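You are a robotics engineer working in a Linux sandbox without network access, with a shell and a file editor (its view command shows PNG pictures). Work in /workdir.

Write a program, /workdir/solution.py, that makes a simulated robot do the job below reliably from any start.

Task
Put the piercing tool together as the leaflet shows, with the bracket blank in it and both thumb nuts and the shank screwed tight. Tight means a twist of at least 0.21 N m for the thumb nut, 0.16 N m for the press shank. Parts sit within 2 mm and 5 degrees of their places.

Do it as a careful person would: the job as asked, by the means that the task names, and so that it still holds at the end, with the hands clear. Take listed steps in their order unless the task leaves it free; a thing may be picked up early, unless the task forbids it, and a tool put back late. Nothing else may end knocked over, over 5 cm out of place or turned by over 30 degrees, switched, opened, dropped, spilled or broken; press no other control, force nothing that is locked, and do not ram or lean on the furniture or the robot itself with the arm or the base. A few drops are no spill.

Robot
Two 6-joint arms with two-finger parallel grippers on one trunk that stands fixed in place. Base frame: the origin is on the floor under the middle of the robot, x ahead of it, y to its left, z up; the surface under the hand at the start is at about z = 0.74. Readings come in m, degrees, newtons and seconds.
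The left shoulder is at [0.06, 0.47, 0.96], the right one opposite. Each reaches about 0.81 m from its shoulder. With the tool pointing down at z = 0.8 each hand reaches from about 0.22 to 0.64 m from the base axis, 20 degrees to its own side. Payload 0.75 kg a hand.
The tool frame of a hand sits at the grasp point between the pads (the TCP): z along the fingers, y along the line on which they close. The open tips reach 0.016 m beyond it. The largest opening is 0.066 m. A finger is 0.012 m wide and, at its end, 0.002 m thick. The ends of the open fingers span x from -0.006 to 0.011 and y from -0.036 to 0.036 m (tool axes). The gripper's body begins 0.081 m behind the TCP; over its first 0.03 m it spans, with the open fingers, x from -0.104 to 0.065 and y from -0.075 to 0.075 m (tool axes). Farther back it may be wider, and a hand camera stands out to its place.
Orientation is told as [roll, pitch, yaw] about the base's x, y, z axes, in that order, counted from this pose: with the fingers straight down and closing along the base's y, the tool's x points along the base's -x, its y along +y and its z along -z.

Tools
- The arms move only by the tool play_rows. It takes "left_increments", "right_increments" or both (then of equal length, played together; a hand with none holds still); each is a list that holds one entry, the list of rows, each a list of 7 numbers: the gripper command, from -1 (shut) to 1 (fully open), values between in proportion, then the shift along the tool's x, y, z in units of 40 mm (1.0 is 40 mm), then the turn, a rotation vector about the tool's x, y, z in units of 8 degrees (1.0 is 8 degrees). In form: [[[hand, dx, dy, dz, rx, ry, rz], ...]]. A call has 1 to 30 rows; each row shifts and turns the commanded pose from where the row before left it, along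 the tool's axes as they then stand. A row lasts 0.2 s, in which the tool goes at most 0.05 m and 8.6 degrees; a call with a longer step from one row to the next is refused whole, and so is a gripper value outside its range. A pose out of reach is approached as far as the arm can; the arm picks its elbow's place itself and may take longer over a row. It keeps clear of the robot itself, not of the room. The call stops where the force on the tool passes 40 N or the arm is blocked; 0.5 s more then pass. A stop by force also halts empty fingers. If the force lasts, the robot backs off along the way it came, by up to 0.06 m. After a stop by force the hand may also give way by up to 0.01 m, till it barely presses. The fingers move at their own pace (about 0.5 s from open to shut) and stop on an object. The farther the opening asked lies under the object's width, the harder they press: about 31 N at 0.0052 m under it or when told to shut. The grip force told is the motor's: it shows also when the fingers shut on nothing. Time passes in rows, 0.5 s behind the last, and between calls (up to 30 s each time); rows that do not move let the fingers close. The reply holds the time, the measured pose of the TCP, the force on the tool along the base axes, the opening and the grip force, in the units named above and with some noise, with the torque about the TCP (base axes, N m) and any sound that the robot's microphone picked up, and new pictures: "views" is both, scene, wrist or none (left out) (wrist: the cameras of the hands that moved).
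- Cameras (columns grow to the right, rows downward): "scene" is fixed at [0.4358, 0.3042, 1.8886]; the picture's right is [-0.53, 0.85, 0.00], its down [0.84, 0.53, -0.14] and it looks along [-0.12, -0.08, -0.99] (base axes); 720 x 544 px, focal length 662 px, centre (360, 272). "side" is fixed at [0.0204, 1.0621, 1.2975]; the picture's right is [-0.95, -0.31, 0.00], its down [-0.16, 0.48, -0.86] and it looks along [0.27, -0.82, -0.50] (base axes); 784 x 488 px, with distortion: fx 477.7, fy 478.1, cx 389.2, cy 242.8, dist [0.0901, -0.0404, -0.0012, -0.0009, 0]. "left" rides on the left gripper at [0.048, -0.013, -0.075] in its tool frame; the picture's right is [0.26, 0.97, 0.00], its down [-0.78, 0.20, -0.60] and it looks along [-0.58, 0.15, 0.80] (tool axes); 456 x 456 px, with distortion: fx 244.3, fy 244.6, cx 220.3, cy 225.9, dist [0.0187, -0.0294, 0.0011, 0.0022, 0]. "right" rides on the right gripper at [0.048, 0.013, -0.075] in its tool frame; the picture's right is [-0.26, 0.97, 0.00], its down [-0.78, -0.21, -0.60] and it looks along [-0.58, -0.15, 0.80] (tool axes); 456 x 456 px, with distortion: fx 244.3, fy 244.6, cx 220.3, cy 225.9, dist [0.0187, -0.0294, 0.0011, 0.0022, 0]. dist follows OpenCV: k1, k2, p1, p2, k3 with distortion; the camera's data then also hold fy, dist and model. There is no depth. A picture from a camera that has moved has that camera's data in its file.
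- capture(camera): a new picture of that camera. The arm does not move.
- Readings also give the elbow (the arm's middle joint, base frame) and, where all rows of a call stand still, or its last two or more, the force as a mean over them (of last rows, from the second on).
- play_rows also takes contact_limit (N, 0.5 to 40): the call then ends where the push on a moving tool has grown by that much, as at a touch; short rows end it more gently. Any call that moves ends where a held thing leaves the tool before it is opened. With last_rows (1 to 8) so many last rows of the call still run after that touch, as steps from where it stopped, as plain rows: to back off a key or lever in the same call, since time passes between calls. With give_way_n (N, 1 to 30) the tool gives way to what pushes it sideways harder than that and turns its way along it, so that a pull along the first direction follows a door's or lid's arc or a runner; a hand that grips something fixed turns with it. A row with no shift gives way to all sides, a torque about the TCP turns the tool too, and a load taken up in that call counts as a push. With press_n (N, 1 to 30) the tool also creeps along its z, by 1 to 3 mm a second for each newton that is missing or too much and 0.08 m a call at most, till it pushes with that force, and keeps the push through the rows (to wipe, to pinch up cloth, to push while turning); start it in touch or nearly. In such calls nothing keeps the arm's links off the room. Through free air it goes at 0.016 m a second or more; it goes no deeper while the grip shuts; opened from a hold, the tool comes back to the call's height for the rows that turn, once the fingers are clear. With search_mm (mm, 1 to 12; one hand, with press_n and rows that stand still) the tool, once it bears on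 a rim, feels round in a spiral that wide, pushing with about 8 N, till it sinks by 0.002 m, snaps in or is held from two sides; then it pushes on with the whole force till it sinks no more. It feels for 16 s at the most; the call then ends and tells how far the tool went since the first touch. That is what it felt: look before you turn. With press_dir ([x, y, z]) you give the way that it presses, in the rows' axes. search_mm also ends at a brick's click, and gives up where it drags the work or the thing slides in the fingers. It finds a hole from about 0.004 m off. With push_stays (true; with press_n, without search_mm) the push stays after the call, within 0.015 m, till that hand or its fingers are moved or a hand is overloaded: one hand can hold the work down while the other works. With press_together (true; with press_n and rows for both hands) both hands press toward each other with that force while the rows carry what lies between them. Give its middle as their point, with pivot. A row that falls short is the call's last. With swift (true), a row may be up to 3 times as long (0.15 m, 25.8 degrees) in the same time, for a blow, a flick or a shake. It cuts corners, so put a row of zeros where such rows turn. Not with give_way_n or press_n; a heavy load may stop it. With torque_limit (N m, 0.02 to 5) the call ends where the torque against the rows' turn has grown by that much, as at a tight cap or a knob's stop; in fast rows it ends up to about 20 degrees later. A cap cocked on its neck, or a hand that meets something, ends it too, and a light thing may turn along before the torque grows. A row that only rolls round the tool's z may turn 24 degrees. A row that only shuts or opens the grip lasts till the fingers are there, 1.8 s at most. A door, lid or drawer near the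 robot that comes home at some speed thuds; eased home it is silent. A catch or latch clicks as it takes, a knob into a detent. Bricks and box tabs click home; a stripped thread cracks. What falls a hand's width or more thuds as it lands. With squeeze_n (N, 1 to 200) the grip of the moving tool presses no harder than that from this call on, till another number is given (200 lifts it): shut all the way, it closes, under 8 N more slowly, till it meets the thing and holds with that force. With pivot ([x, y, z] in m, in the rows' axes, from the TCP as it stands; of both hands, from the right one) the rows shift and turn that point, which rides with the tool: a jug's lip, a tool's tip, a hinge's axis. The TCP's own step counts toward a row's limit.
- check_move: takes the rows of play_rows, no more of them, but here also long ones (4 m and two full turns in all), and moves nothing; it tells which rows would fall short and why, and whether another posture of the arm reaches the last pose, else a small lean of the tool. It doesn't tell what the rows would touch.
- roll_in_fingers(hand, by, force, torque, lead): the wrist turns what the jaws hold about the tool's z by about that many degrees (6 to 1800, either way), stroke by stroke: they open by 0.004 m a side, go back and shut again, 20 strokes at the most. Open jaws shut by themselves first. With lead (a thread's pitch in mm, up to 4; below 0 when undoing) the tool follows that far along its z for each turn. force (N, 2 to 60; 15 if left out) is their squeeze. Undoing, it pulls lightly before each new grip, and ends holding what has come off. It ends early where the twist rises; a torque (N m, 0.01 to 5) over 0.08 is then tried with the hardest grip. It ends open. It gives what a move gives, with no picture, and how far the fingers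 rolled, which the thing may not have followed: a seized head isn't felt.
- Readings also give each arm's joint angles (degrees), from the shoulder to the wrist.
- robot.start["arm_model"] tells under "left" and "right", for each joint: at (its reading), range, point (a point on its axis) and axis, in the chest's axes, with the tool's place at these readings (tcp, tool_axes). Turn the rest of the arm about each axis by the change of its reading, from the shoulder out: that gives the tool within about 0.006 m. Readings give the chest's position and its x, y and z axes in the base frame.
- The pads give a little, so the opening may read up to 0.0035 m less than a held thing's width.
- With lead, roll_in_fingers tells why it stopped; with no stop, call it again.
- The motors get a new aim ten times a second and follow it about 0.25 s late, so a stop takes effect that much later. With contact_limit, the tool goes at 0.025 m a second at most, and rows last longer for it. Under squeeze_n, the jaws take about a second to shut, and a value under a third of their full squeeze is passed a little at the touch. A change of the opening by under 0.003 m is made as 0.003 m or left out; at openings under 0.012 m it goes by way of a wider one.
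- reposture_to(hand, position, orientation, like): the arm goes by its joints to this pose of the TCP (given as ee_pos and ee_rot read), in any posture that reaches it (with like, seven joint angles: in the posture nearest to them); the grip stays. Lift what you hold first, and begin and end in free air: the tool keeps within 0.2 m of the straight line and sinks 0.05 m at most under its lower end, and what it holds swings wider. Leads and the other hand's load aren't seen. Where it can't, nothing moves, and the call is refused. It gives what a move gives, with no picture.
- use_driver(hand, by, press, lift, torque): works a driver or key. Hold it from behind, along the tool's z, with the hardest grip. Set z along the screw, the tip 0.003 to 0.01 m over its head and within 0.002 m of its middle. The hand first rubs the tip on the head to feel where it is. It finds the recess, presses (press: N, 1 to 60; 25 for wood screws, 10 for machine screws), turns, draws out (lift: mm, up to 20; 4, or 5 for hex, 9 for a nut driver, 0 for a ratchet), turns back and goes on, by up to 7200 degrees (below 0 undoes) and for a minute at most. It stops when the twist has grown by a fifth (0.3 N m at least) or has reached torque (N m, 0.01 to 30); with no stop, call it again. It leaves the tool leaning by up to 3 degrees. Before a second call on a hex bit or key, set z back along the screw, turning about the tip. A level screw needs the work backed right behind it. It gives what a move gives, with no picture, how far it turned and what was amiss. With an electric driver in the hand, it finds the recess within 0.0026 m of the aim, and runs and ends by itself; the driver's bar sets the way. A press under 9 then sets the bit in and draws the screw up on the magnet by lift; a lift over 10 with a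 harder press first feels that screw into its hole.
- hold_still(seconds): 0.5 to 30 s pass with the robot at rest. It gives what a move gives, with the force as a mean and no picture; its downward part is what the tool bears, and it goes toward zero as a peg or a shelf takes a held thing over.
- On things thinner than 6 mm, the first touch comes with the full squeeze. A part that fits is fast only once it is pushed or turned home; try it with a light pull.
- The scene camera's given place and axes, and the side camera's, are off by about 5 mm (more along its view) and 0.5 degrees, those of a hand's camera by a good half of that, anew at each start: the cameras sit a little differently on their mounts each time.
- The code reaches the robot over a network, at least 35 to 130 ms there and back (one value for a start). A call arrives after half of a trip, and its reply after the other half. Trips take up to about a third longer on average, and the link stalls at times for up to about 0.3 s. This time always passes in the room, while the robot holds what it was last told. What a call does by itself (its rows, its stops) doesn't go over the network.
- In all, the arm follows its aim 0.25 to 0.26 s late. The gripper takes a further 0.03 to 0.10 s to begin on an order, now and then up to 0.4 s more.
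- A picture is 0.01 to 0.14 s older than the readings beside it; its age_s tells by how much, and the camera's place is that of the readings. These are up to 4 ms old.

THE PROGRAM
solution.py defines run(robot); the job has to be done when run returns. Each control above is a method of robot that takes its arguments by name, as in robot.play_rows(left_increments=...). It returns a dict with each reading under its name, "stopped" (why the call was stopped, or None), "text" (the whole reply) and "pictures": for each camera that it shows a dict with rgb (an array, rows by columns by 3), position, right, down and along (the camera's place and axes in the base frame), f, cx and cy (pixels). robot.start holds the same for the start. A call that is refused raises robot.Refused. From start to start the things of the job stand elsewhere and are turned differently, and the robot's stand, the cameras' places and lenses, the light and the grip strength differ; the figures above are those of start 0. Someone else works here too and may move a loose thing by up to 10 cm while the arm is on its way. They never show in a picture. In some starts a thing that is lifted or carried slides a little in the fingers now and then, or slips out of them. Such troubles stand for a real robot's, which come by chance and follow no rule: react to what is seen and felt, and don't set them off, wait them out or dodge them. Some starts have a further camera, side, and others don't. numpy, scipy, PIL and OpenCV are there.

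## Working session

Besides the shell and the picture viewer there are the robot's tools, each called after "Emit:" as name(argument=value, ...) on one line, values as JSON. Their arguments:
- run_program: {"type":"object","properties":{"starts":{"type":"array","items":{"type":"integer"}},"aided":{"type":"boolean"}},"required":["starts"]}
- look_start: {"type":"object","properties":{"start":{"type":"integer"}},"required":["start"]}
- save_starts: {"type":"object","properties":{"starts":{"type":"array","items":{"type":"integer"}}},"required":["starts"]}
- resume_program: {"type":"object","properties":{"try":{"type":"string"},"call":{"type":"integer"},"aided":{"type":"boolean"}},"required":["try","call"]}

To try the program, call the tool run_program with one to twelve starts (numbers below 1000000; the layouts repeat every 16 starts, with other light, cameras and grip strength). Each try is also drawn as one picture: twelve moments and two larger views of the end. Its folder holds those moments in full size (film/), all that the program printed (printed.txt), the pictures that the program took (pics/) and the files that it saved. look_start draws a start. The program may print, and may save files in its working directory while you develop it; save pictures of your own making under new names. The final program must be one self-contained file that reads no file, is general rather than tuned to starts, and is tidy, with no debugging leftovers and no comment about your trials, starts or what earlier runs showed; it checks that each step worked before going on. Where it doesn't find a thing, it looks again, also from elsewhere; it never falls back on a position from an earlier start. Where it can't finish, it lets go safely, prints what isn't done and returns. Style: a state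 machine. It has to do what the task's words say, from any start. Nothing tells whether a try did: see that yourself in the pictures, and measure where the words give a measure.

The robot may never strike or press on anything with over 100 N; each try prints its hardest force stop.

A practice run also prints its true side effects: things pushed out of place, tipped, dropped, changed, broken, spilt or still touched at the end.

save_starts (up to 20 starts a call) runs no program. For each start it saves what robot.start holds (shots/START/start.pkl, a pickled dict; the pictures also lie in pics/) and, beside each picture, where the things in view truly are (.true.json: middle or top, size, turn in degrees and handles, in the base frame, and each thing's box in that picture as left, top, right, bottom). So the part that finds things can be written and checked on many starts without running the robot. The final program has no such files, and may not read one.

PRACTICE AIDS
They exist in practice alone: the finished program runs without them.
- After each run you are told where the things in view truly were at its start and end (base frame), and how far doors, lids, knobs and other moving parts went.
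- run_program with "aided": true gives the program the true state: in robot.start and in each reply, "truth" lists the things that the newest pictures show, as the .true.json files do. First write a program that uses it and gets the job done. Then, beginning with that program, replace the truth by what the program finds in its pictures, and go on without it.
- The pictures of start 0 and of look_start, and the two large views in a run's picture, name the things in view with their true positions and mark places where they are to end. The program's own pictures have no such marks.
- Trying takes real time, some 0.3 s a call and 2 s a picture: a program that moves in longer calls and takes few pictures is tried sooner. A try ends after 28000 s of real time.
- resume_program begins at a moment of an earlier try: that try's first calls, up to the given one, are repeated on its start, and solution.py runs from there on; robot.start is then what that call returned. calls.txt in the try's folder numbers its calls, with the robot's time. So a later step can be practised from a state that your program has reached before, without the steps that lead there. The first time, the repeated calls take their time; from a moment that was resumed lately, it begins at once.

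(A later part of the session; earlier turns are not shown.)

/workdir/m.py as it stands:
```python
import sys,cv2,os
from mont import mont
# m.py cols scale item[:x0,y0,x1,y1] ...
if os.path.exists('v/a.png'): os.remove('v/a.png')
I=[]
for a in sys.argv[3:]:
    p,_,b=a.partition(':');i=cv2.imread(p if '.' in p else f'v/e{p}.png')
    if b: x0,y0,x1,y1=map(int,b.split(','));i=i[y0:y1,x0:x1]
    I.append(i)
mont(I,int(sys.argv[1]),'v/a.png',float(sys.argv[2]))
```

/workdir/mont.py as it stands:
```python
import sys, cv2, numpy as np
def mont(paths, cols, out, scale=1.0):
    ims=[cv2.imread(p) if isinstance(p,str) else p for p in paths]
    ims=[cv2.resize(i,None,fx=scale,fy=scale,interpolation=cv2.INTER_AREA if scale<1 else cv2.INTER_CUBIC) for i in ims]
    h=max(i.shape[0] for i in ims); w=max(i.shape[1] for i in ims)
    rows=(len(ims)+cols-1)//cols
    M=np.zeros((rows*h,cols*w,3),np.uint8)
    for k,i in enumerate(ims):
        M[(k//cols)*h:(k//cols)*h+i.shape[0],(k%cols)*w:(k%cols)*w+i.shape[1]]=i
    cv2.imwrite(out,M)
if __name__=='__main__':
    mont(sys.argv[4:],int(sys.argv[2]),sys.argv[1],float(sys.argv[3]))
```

```bash
cd /workdir; cat src/s80_job.py
```

```text
# ------------------------------------------------------------------ the job

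PLATE_PLAY = spread_of(np.array([0.25, 0.25, 0]), np.array([0, 0, 0.2]))
SLIP = spread_of(np.array([2.5, 0.1, 3]), np.array([0.5, 7, 0.5]))
LEEWAY = 4.5 * MM  # a part that is in its guide keeps the hand nearer than this to its line
STIFF, TWIST_MARGIN = 0.15, 0.075  # N m: more than a free thread reads; the wrist's friction and the reading's noise
MOST_TRIES, MOST_MISSES, MOST_STROKES, MOST_STIFF_STROKES, MOST_EARLY_CARRIES = 20, 12, 80, 12, 10


class Job:
    """The state machine: each state is a method that returns the next state, or None at the end."""

    def __init__(self, robot):
        self.bench = Bench(robot)
        self.steps = list(STEPS)
        self.ready = self.giving_up = False
        self.leg = self.spin = self.shift = self.angle = self.earlier = self.suspected = None
        self.early_carries = 0
        self.begin_step()

    def begin_step(self):
        self.tries = self.searches = self.vain_looks = self.strokes = self.stiff_strokes = self.pulls = 0
        self.failures, self.misses, self.spots = [], [], []
        self.placed = None

    def advance(self, state):
        try:
            return state()
        except Exception as trouble:  # a refused call or a failed computation, too, must not leave a part in the air
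            print("Trouble:", trouble)
            self.tries += 1
            if state in (self.pick, self.take, self.slide, self.set_down):
                self.failures.append(self.leg.tool)
            return self.recover if self.tries < MOST_TRIES + 4 else self.report

    # ---- looking around

    def clear_view(self, outward=90 * DEG):
        for hand in self.bench.hands:
            park(self.bench, hand, outward)
            if hand.grip < 1:
                hand.set_opening(WIDEST)
        return self.bench.look_from_above()

    def look_at(self, hand, point, distance, shunned=(), slant=0.0):
        """Takes the hand's camera to a view of the point, the other hand out of the way; None if it cannot get there."""
        T = viewpoint(self.bench, hand, point, distance, shunned, slant)
        if T is None:
            return None
        for other in self.bench.hands:
            if other is not hand:
                park(self.bench, other)
        travel(self.bench, hand, T)
        return self.bench.look(hand)

    def survey_from_near(self, point, distance, doubtful=()):
        """Notes what a hand's camera shows round the point; the doubtful things there are found anew."""
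        bench = self.bench
        view = self.look_at(bench.hands[0 if point[1] > 0 else 1], point, distance)
        if view:
            for thing in list(bench.things):
                if thing in doubtful:
                    bench.forget(thing)
                elif thing.kind is BASE or thing in bench.loose() and length(thing.middle - point) < thing.kind.shape.radius + 40 * MM:
                    view.observe(thing)
            bench.survey(view)

    def sweep(self, distance, sought=None):
        """Looks with the hands' cameras at the parts of the table that count as unseen, till the sought kind turns up."""
        bench, tried, close = self.bench, np.zeros(MAP_SIZE, bool), distance < 0.3
        for _ in range(14):
            unseen = bench.unseen & ~tried & (cv2.dilate(bench.top.astype(np.uint8), disc(30 * MM)) > 0)
            for kind, margin in ((BASE, 10 * MM), (LEAFLET, 15 * MM)):
                if bench.first(kind):
                    unseen &= ~footprint(bench.first(kind), margin if close else 45 * MM)
            unseen = cv2.morphologyEx(unseen.astype(np.uint8), cv2.MORPH_OPEN, disc(10 * MM))
            area = unseen * cv2.GaussianBlur(unseen.astype(np.float32), (0, 0), 30) * (2 * np.pi * (30 * CELL) ** 2)
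            if area.max() < (0.0002 if close else 0.002) or (sought and any(thing.kind is sought for thing in bench.things if thing.parent is bench.room)):
                break
            point = MAP_POINTS[np.unravel_index(area.argmax(), MAP_SIZE)].astype(float)
            tried |= np.linalg.norm(MAP_POINTS - point, axis=2) < 60 * MM
            self.survey_from_near(point, distance)

    def find_base(self):
        """Finds the base and the leaflet: from above, with the arms in one stance after another, else with the hands' cameras."""
        bench = self.bench
        for outward in (90 * DEG, 20 * DEG, 55 * DEG):
            view = self.clear_view(outward)
            bench.start_afresh()
            bench.survey(view)
            if bench.first(BASE):
                break
        for kind in (LEAFLET, BASE):
            if not bench.first(kind):
                bench.unseen = WORK_AREA.copy()
                self.sweep((0.4, 0.33, 0.46)[self.tries % 3], kind)
        if not bench.first(BASE):
            raise Trouble("the base is not in sight")
        return self.calibrate

    def calibrate(self):
        """Learns the errors of the arms and their cameras from several sights of the base."""
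        bench, base = self.bench, self.bench.first(BASE)
        for hand in reversed(bench.hands):
            poses, sights = [], 0
            for distance in (0.3, 0.26, 0.22, 0.28, 0.24):
                view = sights < 3 and self.look_at(hand, base.middle, distance + 0.015 * (self.tries % 3), poses)
                if view:
                    poses.append(hand.pose)
                    view.observe_fingers()
                    if view.observe(base, least_share=PLAINLY_SEEN):
                        sights += 1
                        if bench.first(LEAFLET):
                            view.observe(bench.first(LEAFLET))
            if sights < 2:
                raise Trouble("the " + hand.side + " camera does not see the base where it should")
        return self.take_stock

    def take_stock(self):
        bench = self.bench
        view = self.clear_view()
        view.observe(bench.first(BASE))
        bench.clear_map()
        bench.survey(view)
        self.sweep(0.3)
        if any(self.surplus(step.kind) < 0 for step in self.steps if step.kind not in TWINS):
            self.look_again([thing for thing in bench.loose() if self.surplus(thing.kind) > 0 and thing.kind.shape.radius < SMALL], 0.22)
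        self.ready = True
        self.begin_step()
        return self.choose

    def surplus(self, kind):
        """How many more of the kind are thought to lie on the table than are still needed."""
        return sum(thing.kind is kind for thing in self.bench.loose()) - sum(step.kind is kind for step in self.steps)

    def look_again(self, doubtful, distance, sought=None):
        """Looks from straight above at each odd patch and each doubtful thing, then at what was hidden, till the sought kind turns up."""
        bench, known = self.bench, list(self.bench.things)
        points = bench.odd_spots() + [thing.middle for thing in doubtful]
        while points:
            point, points = points[0], [other for other in points if length(other - points[0]) > 40 * MM]
            self.survey_from_near(point, distance, [thing for thing in doubtful if length(thing.middle - point) <= 40 * MM])
            if any(thing.kind is sought and thing not in known for thing in bench.things):
                return
        self.sweep(distance, sought)

    def search(self):
        """Looks for a missing part: at odd patches, among the spare things, among all that it may be taken for, then everywhere."""
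        bench, kind = self.bench, self.steps[0].kind
        doubtful = [thing for thing in bench.loose() if thing.kind.shape.radius < 2.5 * kind.shape.radius]
        spare = [thing for thing in doubtful if self.surplus(thing.kind) > 0 and thing.kind is not BLOCK]
        for thing in spare:
            if TWINS.get(thing.kind) is kind and not thing.examined:
                thing.kind, thing.rest = kind, kind.rests[0]
                return self.choose
        alike = [thing for thing in spare if thing.kind.colour == kind.colour and not thing.examined]
        for spot in bench.odd_spots() + [thing.middle for thing in alike] if kind.round and len(self.spots) < 4 else []:
            if all(length(spot - other) > 20 * MM for other in self.spots):
                self.spots.append(spot)
                for thing in alike:
                    if length(thing.middle - spot) < 30 * MM:
                        bench.forget(thing)
                self.suspected = kind, hidden_poses(bench, kind, spot)
                return self.look_closely if self.suspected[1] else self.search
        self.searches += 1
        if self.searches > 4:
            return self.give_up
        if self.searches > 2:
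            bench.unseen, self.spots = WORK_AREA.copy(), []
        again = [thing for thing in bench.loose() if thing.kind is kind or thing in (spare if self.searches == 1 else doubtful)]
        self.look_again(again, (0.2, 0.18, 0.27, 0.22)[self.searches - 1] + 0.9 * kind.shape.radius, kind)
        return self.choose

    def look_closely(self):
        """Looks from three sides at where a lost part is suspected, and keeps the pose that the views bear out best."""
        bench, (kind, starts), poses = self.bench, self.suspected, []
        guesses = [Guess(bench, kind, *start) for start in starts]
        middle, radius = np.mean([guess.middle for guess in guesses], 0), kind.shape.radius
        first, second = bench.hands if (middle[1] > 0) == (self.vain_looks != 2 or bool(self.spots)) else bench.hands[::-1]
        try:
            for hand, slant in ((first, 15), (first, 35), (first, 35), (second, 15), (second, 35), (second, 35)):
                view = len(poses) < 3 and self.look_at(hand, middle, 0.14 + radius, poses, slant * DEG)
                if view:
                    poses.append(hand.pose)
                    self.watch_tool(view)
                    for guess in guesses:
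                        guess.weigh(view)
                    guesses.sort(key=lambda guess: -guess.worth)
                    while len(guesses) > 60 // len(poses):
                        bench.belief.remove(guesses.pop())
            if guesses[0].borne_out:
                guesses.pop(0).adopt(bench)
                self.vain_looks = 0
        finally:
            for guess in guesses:
                bench.belief.remove(guess)
        return self.choose

    # ---- getting a part

    def choose(self):
        if not self.steps:
            return self.finish
        bench, step = self.bench, self.steps[0]
        if self.tries >= MOST_TRIES:
            return self.give_up
        view = self.clear_view()
        lost = not (self.leg and self.leg.thing in bench.things or any(thing.fallen for thing in bench.loose()))
        if lost and self.earlier and self.vain_looks < 2:
            self.vain_looks += 1
            self.suspected = self.earlier[0], fallen_poses(bench, view, *self.earlier)
            if self.suspected[1]:
                return self.look_closely
        bench.survey(view)
        self.leg = self.early_leg()
        if self.leg:
            self.early_carries += 1
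        else:
            legs = [Planner(bench, thing, step, self.failures).first_leg() for thing in bench.loose() if thing.kind is step.kind]
            self.leg = min(filter(None, legs), key=lambda leg: (not leg.thing.fallen, leg.cost), default=None)
            self.tries += bool(legs)
        if self.leg and not (self.earlier and self.earlier[0] is self.leg.thing.kind):
            self.earlier = self.leg.thing.kind, view.picture
        return self.pick if self.leg else self.search

    def early_leg(self):
        """A carry that takes a later step's part out of a place where the growing tool would bar the way to it."""
        for thing in self.bench.loose() if self.early_carries < MOST_EARLY_CARRIES else []:
            due = next((k for k, step in enumerate(self.steps) if step.kind is thing.kind), 0)
            leg = due and Planner(self.bench, thing, self.steps[due], self.failures, self.steps[:due]).early_leg()
            if leg:
                return leg
        return None

    def pick(self):
        bench, leg = self.bench, self.leg
        hand, thing, grip = leg.hand, leg.thing, leg.grip
        expected, kind = leg.tool, thing.kind
        travel(bench, hand, raised(expected, LOOK_RISE))
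        view = bench.look(hand)
        view.observe(bench.first(BASE))
        near = [other for other in bench.loose() if length(other.middle - thing.middle) < other.kind.shape.radius + 90 * MM]
        if not bench.examine(view, thing):
            self.failures.append(expected)
            for other in near:
                if other is thing or not other.examined and view.observe(other) is False:
                    bench.forget(other)
            bench.survey(view)
            return self.choose
        for other in near:
            if other is not thing:
                view.observe(other)
        if (thing.kind is not kind or length(between(expected, leg.tool)[3:]) > 30 * DEG
                or np.isinf(Planner(bench, thing, self.steps[0]).table_costs(hand.side, leg.tool[None], grip)[0])):
            return self.choose
        hand.set_opening(grip.to_take + 3 * MM * bool(leg.skew))
        above = raised(leg.tool, 20 * MM)
        glide(hand, above)
        if not settle(hand, above, 2 * MM) and miss(hand, above)[2] < -2.5 * MM:
            return self.let_be
        return self.slide if isinstance(grip, Press) else self.take

    def take(self):
        hand, thing, grip = self.leg.hand, self.leg.thing, self.leg.grip
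        if lower(hand, self.leg.tool, 10 * MM, 5) < 3 * MM and self.bench.look(hand).observe(thing):
            settle(hand, raised(self.leg.tool, -0.5 * MM), 1.2 * MM, 1.2 * MM)
            hand.set_opening(0)
            if hand.grips(grip.width):
                self.take_into_hand()
                return self.drag if grip is thing.kind.ends else self.lift
            hand.set_opening(grip.to_take + 3 * MM * bool(self.leg.skew))
        return self.let_be

    def let_be(self):
        """Draws back from a part that the fingers did not get round."""
        hand, thing = self.leg.hand, self.leg.thing
        self.failures.append(self.leg.tool)
        hand.bias = np.zeros(6)
        glide(hand, raised(hand.pose, LOOK_RISE))
        if thing.fallen:
            self.bench.forget(thing)
        else:
            thing.lay(self.bench.room, thing.rest, thing.place, 4, 5)
        return self.choose

    def slide(self):
        """Presses the fingertips on a part that no grip can get at, and slides it into the open."""
        bench, leg = self.bench, self.leg
        hand, thing = leg.hand, leg.thing
        bench.look(hand).observe(thing)
        settle(hand, raised(leg.tool, 5 * MM), 0.8 * MM, 2 * MM)
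        way = way_into_the_open(bench, hand, thing)
        lower(hand, raised(leg.tool, -9 * MM), 3 * MM, 3)
        pressing = raised(hand.pose, -4 * hand.softness())
        hand.follow([hand.reading_at(shifted(pressing, share * way)) for share in np.linspace(0, 1, 8)], 3 * MM)
< truncated lines 296-380 >
...ef tool_over_seat(self, height):
        return raised(self.seat @ self.spin, height) @ inverse(self.leg.thing.local)

    @property
    def drop(self):
        """How high over its seat the held part is let go."""
        step = self.steps[0]
        return step.drop + min(held_off(self.seat, step, self.tool_over_seat(step.drop)), 2.5 * MM)

    def watch_tool(self, view):
        """Sees where the base and the larger parts on it are from here; the plates have some play."""
        base = self.bench.first(BASE)
        view.observe(base)
        for thing in self.bench.things:
            if thing.parent is base and thing is not self.placed and thing.kind in (DIE_PLATE, PUNCH_PLATE, TOP_PLATE, NUT):
                thing.loosen(PLATE_PLAY * (thing.kind is not NUT))
                view.observe(thing)

    def bring(self):
        bench, hand, thing, step = self.bench, self.leg.hand, self.leg.thing, self.steps[0]
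        costs = Planner(bench, thing, step).seat_costs(hand.side, self.leg.grip, inverse(thing.local)[None], -1 * MM)[0]
        if np.isinf(costs.min()):
            raise Trouble("the " + thing.kind.name + " cannot be brought to its seat as it is held")
        self.spin, self.misses = spins(thing.kind, True)[costs.argmin()], []
        travel(bench, hand, shifted(self.tool_over_seat(step.entry + HOVER), step.outside * self.seat[:3, 0]))
        return self.line_up

    def line_up(self):
        hand, step = self.leg.hand, self.steps[0]
        if len(self.misses) >= MOST_MISSES:
            raise Trouble("the " + step.name + " does not go in")
        self.shift, sights = likeliest_hole(self.misses), 0
        for _ in range(3):
            view = self.bench.look(hand)
            self.watch_tool(view)
            sights += self.watch_held(view)
            if self.leg.pivoted:
                raise Trouble("the " + step.kind.name + " has turned in the fingers")
            goal = shifted(self.tool_over_seat(step.entry + 3 * MM), self.shift)
            near = length(miss(hand, goal)[:2]) < 2.5 * MM and length(miss(hand, goal)) < 5 * MM
            settle(hand, goal, 0.5 * MM, 2 * MM)
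            if near and sights:
                break
        if not sights:
            raise Trouble("the " + step.kind.name + " is not seen in the fingers")
        return self.insert

    def insert(self):
        """Lowers the part into its guide, and sees that it went in rather than gave way in the fingers."""
        hand, thing, step = self.leg.hand, self.leg.thing, self.steps[0]
        depth, before = min(5 * MM, step.entry - self.drop), thing.local
        left = lower(hand, shifted(self.tool_over_seat(step.entry - depth), self.shift), 3 * MM, thing.kind.weight + 4, LEEWAY)
        self.watch_held(self.bench.look(hand))
        corners = thing.kind.shape.corners
        given = (carry(hand.pose @ thing.local, corners) - carry(hand.pose @ before, corners))[:, 2].max()
        if step.torque and np.isfinite(left):
            return self.start_thread
        return self.back_off if left + max(given - 1.5 * MM, 0) >= 2 * MM or self.leg.pivoted else self.push_home

    def push_home(self):
        hand, weight, drop = self.leg.hand, self.leg.thing.kind.weight, self.drop
        if lower(hand, self.tool_over_seat(drop + 2 * MM), 10 * MM, weight + 8, LEEWAY) >= 2 * MM:
            return self.back_off
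        left = lower(hand, self.tool_over_seat(drop or -5 * MM), 3.5 * MM, weight + 3, LEEWAY)
        return self.release if left < (2 if drop else 7) * MM else self.back_off

    def back_off(self):
        hand, step = self.leg.hand, self.steps[0]
        landed = -miss(hand, self.tool_over_seat(step.entry))
        if abs(landed[2]) < 3 * MM:
            self.bench.note_touch(self.leg.thing, self.bench.fitted(step.host), landed[2] + 0.5 * MM)
        self.misses.append(landed)
        glide(hand, raised(hand.pose, max(0, -landed[2]) + 5 * MM), 6 * MM)
        return self.line_up

    def leave_on_seat(self, height, off=np.zeros(6)):
        base, self.placed = self.bench.first(BASE), self.leg.thing
        spread = spread_of(np.array([0.6, 0.6, 0.15 + height / MM]), np.array([0.1, 0.1, 0.4]))
        self.placed.put(base, inverse(base.pose) @ raised(nudged(self.seat, off), height), spread)
        self.leg.hand.hold(None)

    def release(self):
        self.leave_on_seat(0)
        self.let_go(self.steps[0].entry + HOVER)
        return self.check

    # ---- screwing it down

    def tool_on_screw(self, angle):
        """The tool's pose on the part, turned clockwise about the screw's axis."""
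        return raised(self.seat @ self.spin @ pose(rot_z(-angle)), 3.5 * MM) @ self.leg.grasp

    def swing_to(self, angle):
        """Turns the hand about the screw: by the wrist alone if the tool is upright, else with the whole arm."""
        hand, start, self.angle = self.leg.hand, self.angle, angle
        if tilt_of(self.leg.grasp) < 1 * DEG:
            return hand.roll(angle - start)
        angles = np.linspace(start, angle, int(abs(angle - start) / (8 * DEG)) + 2)
        path, bias = np.array([hand.reading_at(self.tool_on_screw(angle)) for angle in angles]), hand.bias
        stopped = hand.follow(path[1:] + (hand.joints - path[0]) * (hand.grip < -0.9))
        hand.bias = bias
        return stopped

    def start_thread(self):
        """Turns the part onto its thread and tries it with a light pull, before the fingers let go of it."""
        hand, thing = self.leg.hand, self.leg.thing
        lower(hand, self.tool_over_seat(0), 3 * MM, thing.kind.weight + 3)
        landed = -miss(hand, self.tool_over_seat(self.steps[0].entry))
        self.angle = self.pulls = self.stiff_strokes = 0
        self.swing_to(min(120 * DEG, room_to_turn(self.bench, hand, self.tool_on_screw, thing)[1]))
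        if comes_up(hand, 3):
            self.misses.append(landed)
            glide(hand, raised(hand.pose, max(0, -landed[2]) + 3 * MM), 6 * MM)
            return self.line_up
        self.leave_on_seat(4 * MM)
        return self.turn

    def turn(self):
        """One stroke, in bits that get short as the twist rises; it ends before slipping fingers can creep off the part."""
        hand, grip = self.leg.hand, self.leg.grip
        needed = self.steps[0].torque + TWIST_MARGIN + 0.1 * np.sin(tilt_of(hand.pose))
        start, end, peak = self.angle, room_to_turn(self.bench, hand, self.tool_on_screw, self.placed)[1], 0.0
        while self.angle < end - 1 * DEG and peak < needed and hand.grips(grip.width + 1 * MM):
            if self.swing_to(min(end, self.angle + (8 if peak > STIFF or self.stiff_strokes else 20) * DEG)):
                break
            if hand.twist > STIFF:
                peak = max(peak, hand.twist - 0.07)
                hand.rest(3)
                peak = max(peak, hand.twist)
            if peak > STIFF:
                end = min(end, self.angle + 40 * DEG)
            elif self.angle - start > 45 * DEG:
                self.pulls = self.stiff_strokes = 0
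        self.strokes += 1
        self.stiff_strokes += peak > STIFF
        self.pulls += peak >= needed
        done = self.pulls >= 2 or self.stiff_strokes >= MOST_STIFF_STROKES or self.strokes % MOST_STROKES == 0
        slipped_off = hand.opening < grip.width - 6 * MM
        if not slipped_off:
            hand.set_opening(grip.to_take)
        if done or slipped_off:
            self.leave_screw()
            return self.check if done else self.return_to_screw
        return self.regrip

    def leave_screw(self):
        glide(self.leg.hand, raised(self.leg.hand.pose, 30 * MM), 8 * MM)

    def regrip(self):
        hand, grip = self.leg.hand, self.leg.grip
        start, end = room_to_turn(self.bench, hand, self.tool_on_screw, self.placed)
        hand.relax()
        if self.swing_to(max(start, end - 90 * DEG) if self.stiff_strokes else start):
            raise Trouble("the hand does not turn back")
        self.watch_tool(self.bench.look(hand))
        goal = self.tool_on_screw(self.angle)
        if length(miss(hand, goal)) < 9 * MM:
            settle(hand, goal, (1.2 if self.stiff_strokes else 1.8) * MM, 2.2 * MM, 8)
            hand.set_opening(0)
            if hand.grips(grip.width):
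                hand.relax()
                return self.turn
            hand.set_opening(grip.to_take)
        raise Trouble("the fingers miss the " + self.placed.kind.name)

    def reach_round_placed(self, height, opening):
        """Brings the open fingers down round the part, which sits that high over its seat; returns the way left."""
        hand, step = self.leg.hand, self.steps[0]

        def tool(rise):
            return raised(self.seat @ self.spin, height + rise) @ self.leg.grasp

        hand.set_opening(opening)
        travel(self.bench, hand, shifted(tool(30 * MM), step.outside * self.seat[:3, 0]))
        self.watch_tool(self.bench.look(hand))
        settle(hand, tool(30 * MM if step.torque else 14 * MM), 1.5 * MM, 3 * MM)
        return lower(hand, tool(0), 10 * MM if step.torque else 5 * MM, 5)

    def return_to_screw(self):
        self.angle = 0
        if self.reach_round_placed(3.5 * MM, self.leg.grip.to_take) > 4 * MM:
            raise Trouble("the fingers land on the " + self.placed.kind.name)
        return self.regrip

    # ---- checking, recovering and ending

    def check(self):
        """Measures how the part sits; looks again from other sides before it calls that wrong."""
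        hand, thing, step = self.leg.hand, self.placed, self.steps[0]
        poses, off, is_bush = [], None, thing.kind is BUSH
        for spread in (spread_of(np.array([1.2, 1.2, 2]), 2), spread_of(np.array([2, 2, 5]), 5), spread_of(np.array([4, 4, 9]), 8)):
            view = self.look_at(hand, thing.middle + 10 * MM * UP * is_bush, 0.12 + 0.6 * thing.kind.shape.radius, poses, 45 * DEG)
            if view:
                poses.append(hand.pose)
                self.watch_tool(view)
                if is_bush and view.shows_bore(self.seat):
                    return self.next_step(np.zeros(6))
                if view.observe(thing, spread):
                    off = between(self.seat, thing.pose)
                    if not is_bush and length(off[:2]) < 2 * MM and -2.8 * MM < off[2] < 2.2 * MM and tilt_of(thing.pose) < 4 * DEG:
                        if step.torque and self.pulls < 2:
                            break
                        return self.next_step(off * [1, 1, 0, 0, 0, not thing.kind.round])
        self.tries += 1
        if self.tries > MOST_TRIES:
            return self.give_up
        if off is not None and step.torque and length(off[:2]) < 2.5 * MM:
            self.pulls, self.stiff_strokes = min(self.pulls, 1), min(self.stiff_strokes, 1)
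            return self.return_to_screw
        if off is not None and length(off[:2]) > 15 * MM:
            return self.lose_placed
        return self.take_back

    def next_step(self, off):
        self.leave_on_seat(0, off)
        self.steps.pop(0)
        self.begin_step()
        return self.choose

    def take_back(self):
        """Takes a part that sits wrong, or is not seen, off its seat; if the fingers find nothing there, it has fallen."""
        hand, thing, grip, step = self.leg.hand, self.placed, self.leg.grip, self.steps[0]
        height = np.clip(between(self.seat, thing.pose)[2], step.drop, step.entry)
        self.reach_round_placed(height, min(grip.to_take + 4 * MM, WIDEST))
        hand.set_opening(max(grip.width - 8 * MM, 0))
        if hand.opening < grip.width - 4.5 * MM:
            self.let_go(step.entry + HOVER)
            return self.lose_placed
        thing.put(hand, inverse(self.leg.grasp), carried_spread(lever(inverse(self.leg.grasp)[:3, 3] - grip.pad), SLIP))
        hand.hold(thing)
        self.placed = None
        if not comes_up(hand, 4):
            return self.release
        glide(hand, raised(hand.pose, step.entry - height + HOVER), 5 * MM)
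        self.watch_held(self.bench.look(hand))
        self.leg.stop = Planner(self.bench, thing, step, self.failures).way_out(self.leg)
        return self.set_down

    def lose_placed(self):
        self.bench.forget(self.placed)
        self.placed = None
        return self.choose

    def recover(self):
        """Gets the hands into free air, and a part that is still held back onto the table."""
        bench = self.bench
        for hand in bench.hands:
            hand.rest()
            thing = hand.held
            if thing and hand.opening < self.leg.grip.width - 5 * MM:
                if self.leg.stop is None and length((thing.pose - self.seat)[:2, 3]) < 8 * MM:
                    self.leave_on_seat(0)
                else:
                    bench.forget(thing)
                    hand.hold(None)
            if not hand.held and hand.grip < 0 and self.leg:
                hand.set_opening(self.leg.grip.to_let_go)
            hand.bias = np.zeros(6)
            if any(Route(bench, hand).rise() for _ in range(2)):
                hand.guess_aim()
                hand.reset_aim()
            elif hand.held:
                return self.leave_here
            if hand.held:
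                self.leg.stop = Planner(bench, thing, self.steps[0], self.failures).way_out(self.leg)
                return self.set_down
        if self.giving_up or self.tries > MOST_TRIES:
            return self.give_up
        return self.check if self.placed else self.choose if self.ready else self.find_base

    def leave_here(self):
        """Lowers a part that the arm cannot raise till it rests, and lets go of it."""
        hand, thing = self.leg.hand, self.leg.thing
        height = carry(thing.pose, thing.kind.shape.corners)[:, 2].min() - TABLE
        hand.bias = np.zeros(6)
        lower(hand, raised(hand.pose, -height - 5 * MM), 6 * MM, thing.kind.weight + 3)
        if length((thing.pose - self.seat)[:2, 3]) < 15 * MM:
            return self.release
        thing.lay(self.bench.room, thing.rest, thing.place, 6, 8)
        self.let_go(35 * MM)
        return self.give_up if self.giving_up else self.choose

    def give_up(self):
        self.giving_up = True
        return self.recover if any(hand.held for hand in self.bench.hands) else self.finish

    def finish(self):
        for hand in self.bench.hands:
            park(self.bench, hand)
        return self.report

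    def report(self):
        if self.steps:
            print("Not done:", ", ".join(step.name for step in self.steps))
        else:
            print("The piercing tool is together, with the nuts and the shank tight.")


def footprint(thing, margin):
    mask = np.zeros(MAP_SIZE, np.uint8)
    fill_hull(mask, (carry(thing.pose, thing.kind.shape.corners)[:, :2] - MAP_CORNER) / CELL)
    return cv2.dilate(mask, disc(margin)) > 0


def run(robot):
    job = Job(robot)
    state = job.find_base
    while state:
        state = job.advance(state)
```

```bash
cd /workdir; P=runs/056_start128/pics; python m.py 4 0.9 $P/121_left.png $P/127_left.png $P/130_left.png $P/140_left.png $P/143_left.png $P/145_left.png $P/148_left.png $P/158_left.png $P/160_left.png $P/174_left.png $P/181_left.png $P/188_left.png $P/190_left.png $P/196_left.png $P/202_left.png $P/218_left.png; cp v/a.png v/a1.png
```

```text
(no output)
```

View /workdir/v/a1.png

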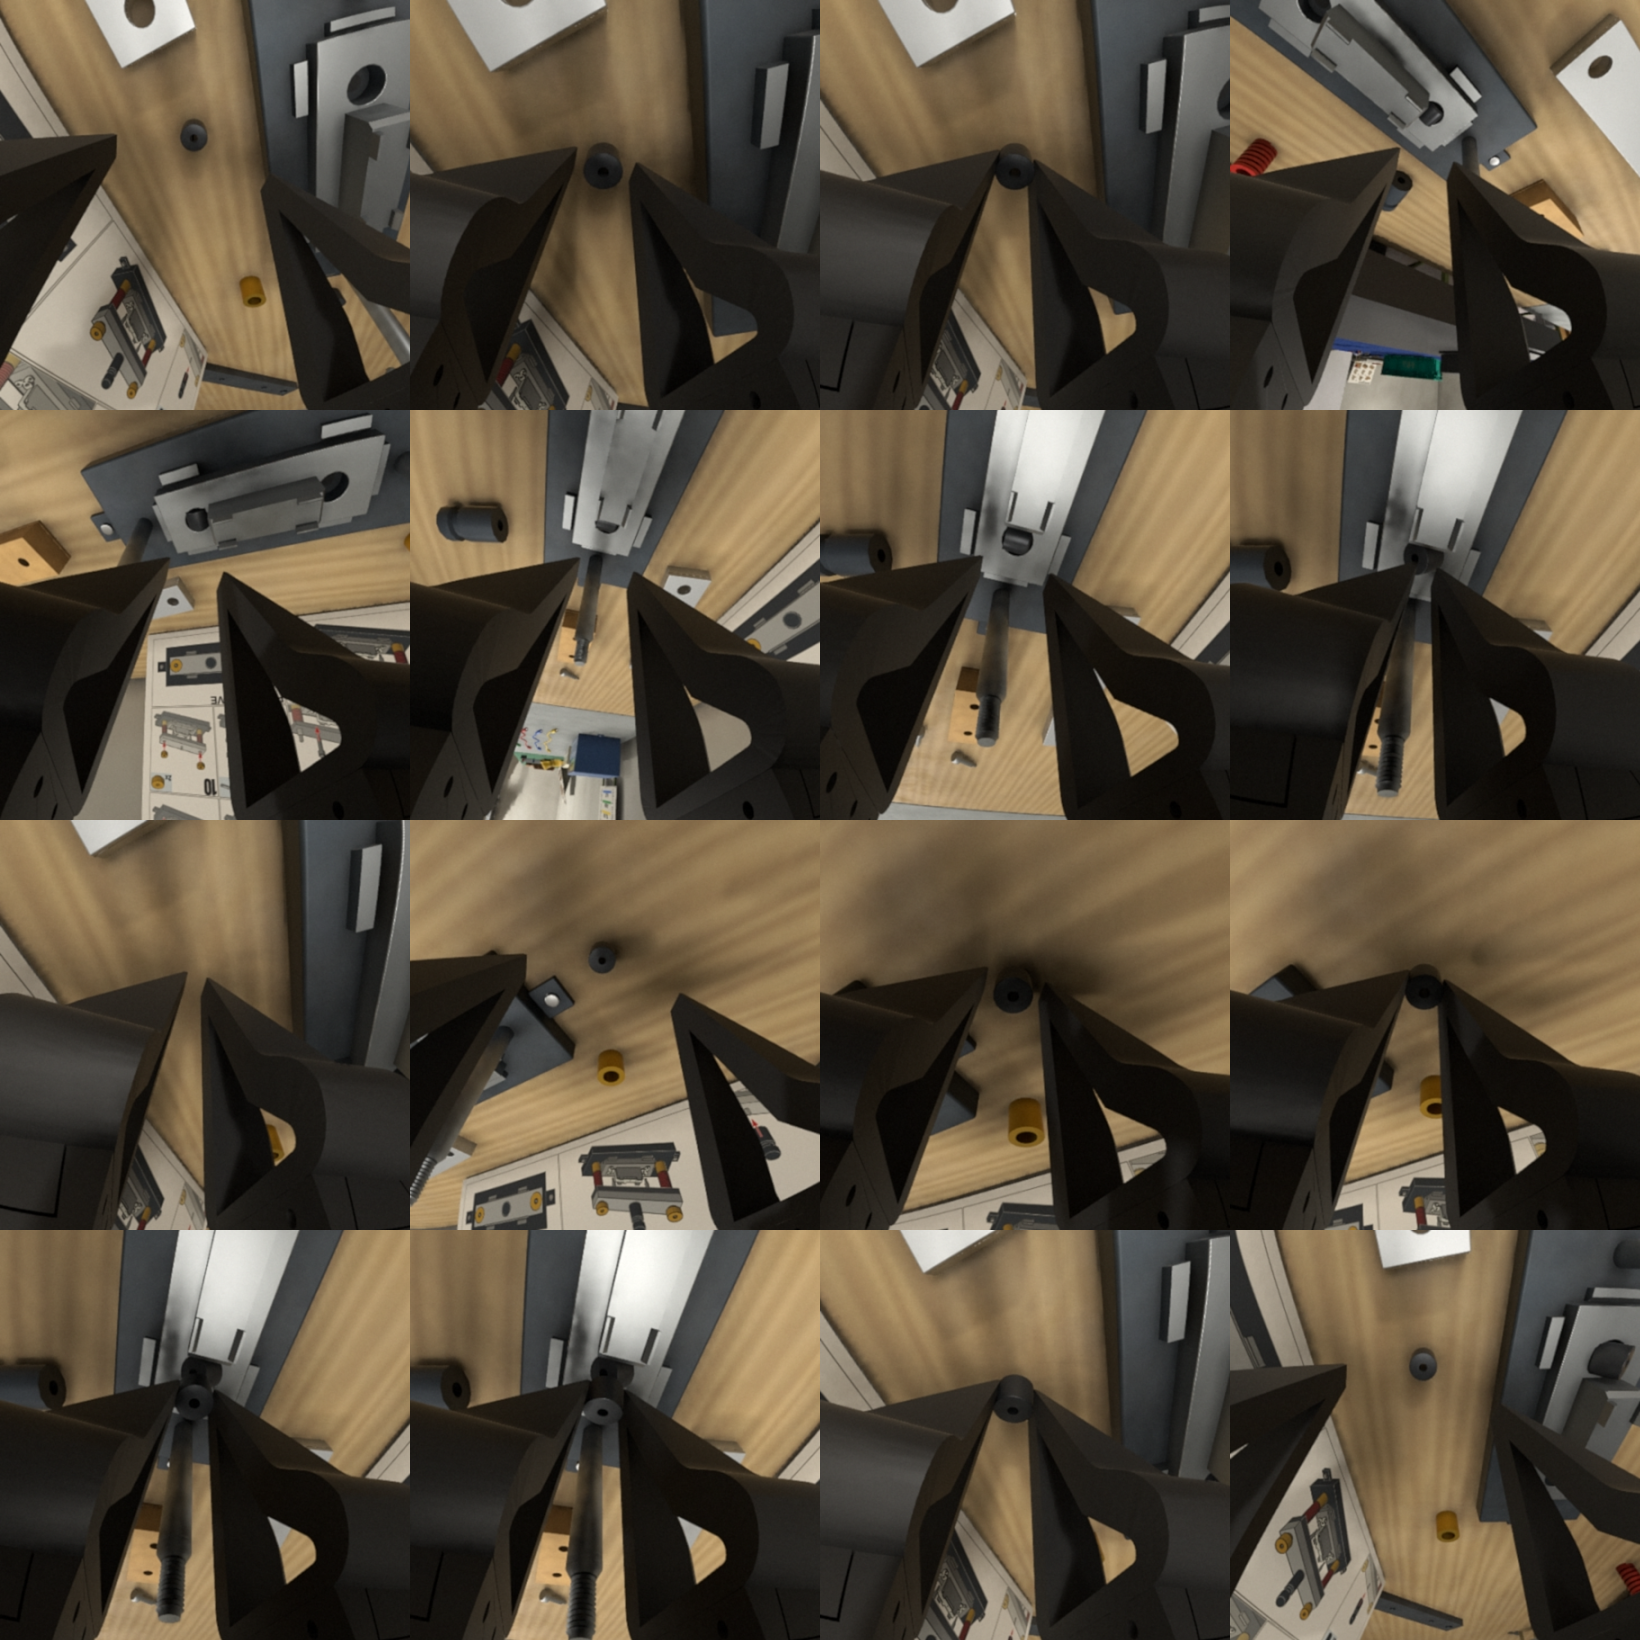

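```bash
cd /workdir; P=runs/056_start128/pics; python m.py 3 3.2 $P/140_left.png:150,50,310,210 $P/143_left.png:130,40,290,200 $P/148_left.png:140,70,300,230 $P/158_left.png:130,80,290,240 $P/190_left.png:140,90,300,250 $P/218_left.png:296,70,456,230; cp v/a.png v/a1.png; cat src/s25_parts.py src/s27_kinds.py
```

```text
# ------------------------------------------------------------------ the things of the job (mm)

POST_X, POST_TOP, PUNCH_X = 84.0, 115.7, 41.2


def base_shape():
    shape = Shape(3).box(-109.75, 109.75, -44.85, 44.85, 1.3, 17.5)
    for end in (1, -1):
        x = end * POST_X
        shape.cone(17.5, 6, 97.9, 6, x, rims=(False, False)).cone(97.9, 6, 101.1, 3.95, x, rims=(False, False))
        shape.cone(101.1, 3.95, 113.7, 3.95, x, rims=(False, False)).cone(113.7, 3.95, POST_TOP, 2.95, x, rims=(False, True))
        shape.circle(end * PUNCH_X, 0, 18, 3.8)
        shape.box(end * 109.75, end * 131.6, -11.8, 11.8, 1.3, 6.45).cone(6.45, 4.3, 8.9, 4.3, end * 122, rims=(False, True))
        shape.prism(rectangle(end * 64.9, end * 70, -14, 14, 18), rectangle(end * 66.35, end * 70, -14, 14, 24.75))
        for side in (1, -1):
            shape.prism(rectangle(end * 34, end * 58, side * 23, side * 30, 18),
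                        rectangle(end * 34, end * 58, side * 24.35, side * 30, 24.75))
    return shape


def die_plate_shape():
    shape = Shape(2).box(-63.75, 63.75, -21.7, 21.7, 0, 12.2).box(-31.3, 31.3, -9, 9, 12.2, 30.2)
    shape.prism(rectangle(-31.3, 31.3, -9, 9, 30.2), rectangle(-29.35, 29.35, -9, 9, 33.15))
    for end in (1, -1):
        shape.circle(end * PUNCH_X, 0, 12.2, 8.6)
        for side in (1, -1):
            shape.prism(rectangle(end * 17, end * 28, side * 6.35, side * 9, 33.15),
                        rectangle(end * 17, end * 28, side * 8, side * 9, 37.95))
    return shape


def blank_shape():
    def sheet(corners, thickness):
        shape.solid(np.vstack([corners, np.array(corners) - thickness]))

    shape, top, foot = Shape(1.5), 21.0, 1.8
    strip, tab = rectangle(-33, 33, -5.7, 5.7, top), rectangle(4, 12, 5.7, 10.3, top)
    sheet(strip, [0, 0, 1])
    sheet(tab, [0, 0, 1])
    sheet([(x, 10.3, z) for x in (4, 12) for z in (12, top)], [0, 1, 0])
    shape.loop(strip).line(tab[2], tab[3])
    for x in (4, 12):
        shape.line((x, 5.7, top), (x, 10.3, top)).line((x, 10.3, top), (x, 10.3, 12))
    for end in (1, -1):
        sheet([(end * 33.2, y, z) for y in (-5.7, 5.7) for z in (0, top)], [end, 0, 0])
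        sheet(rectangle(end * 33, end * 44, -7.5, 7.5, foot), [0, 0, foot])
        sheet(rectangle(end * 42.8, end * 52.3, -16, 16, foot), [0, 0, foot])
        for side in (1, -1):
            ear = np.array([(52.9, 8), (52.9, 14.45), (50.9, 16.45), (44.4, 16.45), (42.4, 14.45), (42.4, 9)]) * [end, side]
            for a, b in zip(ear, ear[1:]):
                shape.line((*a, foot), (*b, foot))
            shape.line((end * 33, side * 5.7, top), (end * 33.8, side * 5.7, foot))
            shape.line((end * 35, side * 7.7, foot), (end * 40, side * 7.7, foot))
            shape.circle(end * 47.8, side * 11.6, foot, 1.93)
    return shape


def plate_shape(half_width, height, holes):
    shape = Shape(3).box(-99.8, 99.8, -half_width, half_width, 0, height)
    for x, radius in holes:
        shape.circle(x, 0, height, radius).circle(-x, 0, height, radius)
    return shape


def tube_shape(height, radius, bore):
    return Shape(1.2).cone(0, radius, height, radius).circle(0, 0, height, bore)


def punch_shape():
    shape = Shape(1, shading=0.6).cone(0, 2.2, 5, 2.2, rims=(True, False)).cone(5, 2.2, 9, 3.9, rims=(False, False))
    shape.cone(9, 3.9, 38, 3.9, rims=(False, False)).cone(38, 6.9, 47, 6.9, rims=(True, False))
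    return shape.cone(47, 6.9, 48, 6.1, rims=(False, True))


def nut_shape():
    return Shape(1.2).cone(0, 7, 4.7, 7, rims=(True, False)).cone(4.7, 14.6, 14.6, 14.6).circle(0, 0, 0, 4.15).circle(0, 0, 14.6, 4.15)


def shank_shape():
    shape = Shape(1.5).cone(0, 13.2, 26, 13.2).cone(26, 10.1, 34, 10.1, rims=(False, False))
    return shape.cone(34, 13.2, 42.4, 13.2, rims=(True, False)).cone(42.4, 13.2, 44, 11.6, rims=(False, True))


def leaflet_shape():
    board = np.array([(-210, -72, 1), (210, -72, 1), (210, 45, 287), (-210, 45, 287)], float)
    return Shape(8).loop(board).solid(np.vstack([board, board + [0, 4, 0]])).solid(
        [(x, y, z) for x in (-200, 200) for y, z in ((-66, 0), (72, 0), (10, 190))])


def finger_shape(opening):
    """Both fingers in the tool's frame."""
    shape = Shape(2)
    for side in (1, -1):
        y = opening / MM / 2
        tip = rectangle(-1.9, 8.4, side * y, side * (y + 0.1), 16.5)
        knuckle = rectangle(-20, 18, side * (y + 4.9), side * (y + 25.3), -35)
        for a, b in zip(tip, knuckle):
            shape.line(a, b)
        shape.line(tip[0], tip[1]).solid(np.vstack([tip, knuckle]))
        for x in (-10, 8.6):
            shape.line((1.9, side * (y + 1.7), -1.4), (x, side * (y + 4.9), -35))
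        shape.solid(np.vstack([knuckle, rectangle(-26, 18, side * (y + 4), side * (y + 30), -70)]))
    return shape


class Rest:
    """A way of resting on the table: the thing's pose there, and the turn after which it looks the same.

    The odds weigh it when things are sought; the toll is what it costs to set the thing down that way.
    """

    def __init__(self, period, R=None, shift=(0, 0, 0), odds=1.0, toll=0.0):
        self.period, self.odds, self.toll = period * DEG, odds, toll
        self.pose = pose(R, np.array(shift) * MM)

    def at(self, x, y, yaw):
        return pose(rot_z(yaw), (x, y, TABLE)) @ self.pose

    def place_of(self, T):
        spot = T @ inverse(self.pose)
        return spot[0, 3], spot[1, 3], np.arctan2(spot[1, 0], spot[0, 0])


def lying(height, radius, period=180, odds=0.8, toll=3):
    return Rest(period, rot_y(90 * DEG), (-height / 2, 0, radius), odds, toll)


WIDEST, PAD_MIDDLE, PAD_HALF_WIDTH, TIPS = 66 * MM, 3.25 * MM, 5.15 * MM, 16.5 * MM
SLIGHT_LEANS = [0] + [way * lean for lean in (3, 6, 10, 15, 20, 26, 32, 38, 44) for way in (1, -1)]
ALL_LEANS = SLIGHT_LEANS + [way * lean for lean in (50, 56, 70, 80, 90, 100, 110) for way in (1, -1)]
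SIDE_ON_LEANS = [lean for lean in ALL_LEANS if not -40 < lean < 60]  # the hand's camera sees a slender part from the side


class Grip:
    """How a part is held (mm): across y of one of the frames, so deep past the middle, the fingers nowhere below lowest.

    A grip that fits may take the part right to its seat.
    """

    def __init__(self, width, middle, depth, lowest, on_axis=False, leans=SLIGHT_LEANS, frames=(np.eye(4),), fits=True):
        self.width, self.fits = width * MM, fits
        self.to_take, self.to_let_go = np.minimum(np.array([width + 9, max(width + 5, 23)]) * MM, WIDEST)
        self.pad = np.array([1.2 * MM if on_axis else PAD_MIDDLE, 0, TIPS - depth * MM])
        self.tools = np.array([frame @ self._tool(lean * DEG, middle * MM, lowest * MM) for frame in frames for lean in leans])

    def _tool(self, lean, middle, lowest):
        """The tool's pose when it leans so far about the line on which the fingers close."""
        R = rot_y(lean) @ TOOL_DOWN
        T = pose(R, middle * UP - R @ self.pad)
        tips = carry(T, [(PAD_MIDDLE + side * PAD_HALF_WIDTH, 0, TIPS) for side in (1, -1)])
        return raised(T, max(0.0, lowest - tips[:, 2].min()))


def frames_at(xs, yaws=(0,), rest=Rest(0)):
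    """Frames for a grip: so far along x and so turned on the table, with the part at that rest."""
    return [inverse(rest.pose) @ pose(rot_z(yaw * DEG), (x * MM, 0, 0)) for x in xs for yaw in yaws]


class Press(Grip):
    """Nearly shut fingers on the top of a resting part, astride it where it lies on its round side."""

    def __init__(self, shape, rest):
        corners = carry(rest.pose, shape.corners)
        top, radius = corners[:, 2].max(), (abs(rest.pose[2, 2]) < 0.2) * np.ptp(corners[:, 2]) / 2 / MM
        axis = (*corners[corners[:, 2] > top - 1 * MM, :2].mean(0), top - radius * MM)
        frames = [inverse(rest.pose) @ pose(rot_z(yaw * DEG) @ rot_x(roll * DEG), axis)
                  for yaw in ((0, 180) if rest.period else (0,)) for roll in (0, 20, -20)]
        super().__init__(1.1 * radius, radius, 0, radius, leans=(0, 20, -20, 35, -35), frames=frames, fits=False)
        self.to_take = self.to_let_go = self.width


class Kind:
    """A kind of thing; least_share of its outline has to be seen, and its shape is right to within rough (mm).

    Its other grip is for awkward places; by its ends it can be drawn nearer.
    """

    def __init__(self, name, shape, colour, rests, grip=None, other_grip=None, ends=None, weight=0.0, least_share=0.5, rough=0.15):
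        self.name, self.shape, self.colour, self.rests = name, shape, colour, rests
        self.grip, self.grips, self.ends = grip, [grip, other_grip] if other_grip else [grip], ends
        self.weight, self.least_share = weight, least_share
        self.roughness = spread_of(rough, min(2.0, 0.5 * rough * MM / shape.radius / DEG))
        self.period = rests[0].period
        self.round = self.period == 0


def tube(name, colour, height, radius, bore, grip, **options):
    """A kind that stands or lies; lying, it can also be taken by its end faces."""
    rest = lying(height, radius)
    by_faces = Grip(height, radius, radius - 3.5, 1.5, leans=(0, 15, -15, 32, -32, 44, -44), frames=frames_at((0,), (-90, 90), rest), fits=False)
    return Kind(name, tube_shape(height, radius, bore), colour, [Rest(0), rest], grip, by_faces, **options)


LEAFLET = Kind("leaflet", leaflet_shape(), "steel", [Rest(360)], rough=5)
BASE = Kind("base", base_shape(), "steel", [Rest(180)], rough=0.2)
BLOCK = Kind("wooden block", Shape(2).box(-45, 45, -20, 20, 0, 28).circle(24, 0, 28, 4.25).circle(-24, 0, 28, 4.25),
             "orange", [Rest(180)], least_share=0.4, rough=0.6)
DIE_PLATE = Kind("die plate", die_plate_shape(), "steel", [Rest(180)], Grip(18, 22, 7, 14.5),
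                 Grip(62.6, 26, 4, 19, leans=ALL_LEANS, frames=frames_at((0,), (-90, 90))), ends=Grip(43.6, 6.5, 4, 2, frames=frames_at((-52, 52))),
                 weight=7, rough=0.25)
BUSH = tube("die bush", "steel", 14, 7.88, 2.5, Grip(16, 10.5, 2.5, 7.7, leans=ALL_LEANS))
BLANK = Kind("bracket blank", blank_shape(), "steel", [Rest(360)], Grip(11.5, 20, 3.6, 16.3, frames=frames_at((-5,), (0, 180))),
             least_share=0.42, rough=0.2)
SPACER = tube("brass spacer", "brass", 20, 11, 6.5, Grip(22, 15, 4, 10, leans=ALL_LEANS))
SPRING = tube("die spring", "red", 38, 11.5, 6.5, Grip(23, 28, 7, 18, leans=ALL_LEANS), least_share=0.45, rough=0.3)
PUNCH_PLATE = Kind("punch plate", plate_shape(19.85, 9.85, [(POST_X, 6.75), (PUNCH_X, 4.45)]), "steel", [Rest(180)],
                   Grip(40, 5.5, 4, 1.5), ends=Grip(40, 5.5, 4, 1.5, frames=frames_at((-88, -45, 45, 88))), weight=6.2, rough=0.25)
PUNCH_LYING, SHANK_LYING = Rest(360, rot_y(84 * DEG), (-24, 0, 3)), lying(44, 13.2, 360, odds=1, toll=0)
NUT_ON_RIM, NUT_UPTURNED = lying(14.6, 14.6, 360, toll=6), Rest(0, rot_y(180 * DEG), (0, 0, 14.6), odds=0, toll=np.inf)
PUNCH = Kind("piercing punch", punch_shape(), "steel", [Rest(0, odds=0, toll=np.inf), PUNCH_LYING], Grip(14, 43, 3, 37, leans=SIDE_ON_LEANS),
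             Grip(48, 4.5, 4, 0.6, frames=frames_at((0,), (-90, 90), PUNCH_LYING), fits=False), least_share=0.33, rough=0.3)
TOP_PLATE = Kind("top plate", plate_shape(19.75, 15, [(POST_X, 6.65)]).cone(15, 4, 25, 4, rims=(False, True)), "steel", [Rest(180)],
                 Grip(40, 8, 6, 2), Grip(8, 20.5, 4, 16, leans=(-44, -32, -15, 15, 32, 44), frames=frames_at((0,), range(0, 180, 30)), fits=False),
                 weight=3.5, rough=0.25)
NUT = Kind("thumb nut", nut_shape(), "brass", [Rest(0), NUT_ON_RIM, NUT_UPTURNED], Grip(29.4, 9.5, 6, 3.5, on_axis=True),
           Grip(29.4, 5, 4.5, 0.8, leans=(-50, -44, -38, 38, 44, 50), frames=frames_at((0,), (0,), NUT_UPTURNED), fits=False), least_share=0.45)
SHANK = Kind("press shank", shank_shape(), "steel", [Rest(0, odds=0.8), SHANK_LYING], Grip(26, 20, 8, 8, on_axis=True, leans=ALL_LEANS),
             Grip(44, 13, 6, 2, frames=frames_at((0,), (-90, 90), SHANK_LYING), fits=False), weight=1.6)
KINDS = [LEAFLET, BASE, BLOCK, DIE_PLATE, BUSH, BLANK, SPACER, SPRING, PUNCH_PLATE, PUNCH, TOP_PLATE, NUT, SHANK]
TWINS = {PUNCH_PLATE: TOP_PLATE, TOP_PLATE: PUNCH_PLATE}
HOST_PLACES = {host: pose(p=z * MM * UP) for host, z in ((BASE, 0), (DIE_PLATE, 18), (PUNCH_PLATE, 76.4), (TOP_PLATE, 86))}


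class Step:
    """A part's seat on a host that is there already (mm).

    Its guide takes it entry over the seat; from drop over the seat it is let go, or screwed down to the torque.
    It comes down so far outside the seat, where something stands close by on the inside.
    """

    def __init__(self, kind, host, x, z, entry, drop=0.0, torque=None, outside=0.0):
        self.kind, self.host, self.torque = kind, host, torque
        self.seat = pose(p=np.array([x, 0, z]) * MM)
        self.place = HOST_PLACES[host] @ self.seat
        self.entry, self.drop, self.outside = entry * MM, drop * MM, np.sign(x) * outside * MM
        self.name = kind.name + ("" if x == 0 else " on the right" if x > 0 else " on the left")


def pair(kind, host, x, z, **options):
    return [Step(kind, host, end * x, z, **options) for end in (1, -1)]


STEPS = [Step(DIE_PLATE, BASE, 0, 18, entry=6.75),
         *pair(BUSH, DIE_PLATE, PUNCH_X, 0, entry=12.2, drop=6.5, outside=5),
         Step(BLANK, DIE_PLATE, 0, 14, entry=19.15, drop=4.2),
         *pair(SPACER, BASE, POST_X, 18, entry=97.7),
         *pair(SPRING, BASE, POST_X, 38, entry=77.7),
         Step(PUNCH_PLATE, BASE, 0, 76.4, entry=39.3),
         *pair(PUNCH, PUNCH_PLATE, PUNCH_X, -28, entry=38, drop=2.5),
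         Step(TOP_PLATE, BASE, 0, 86, entry=29.7),
         *pair(NUT, BASE, POST_X, 101, entry=14.7, drop=8, torque=0.21),
         Step(SHANK, TOP_PLATE, 0, 15, entry=10.3, drop=7, torque=0.16)]
```

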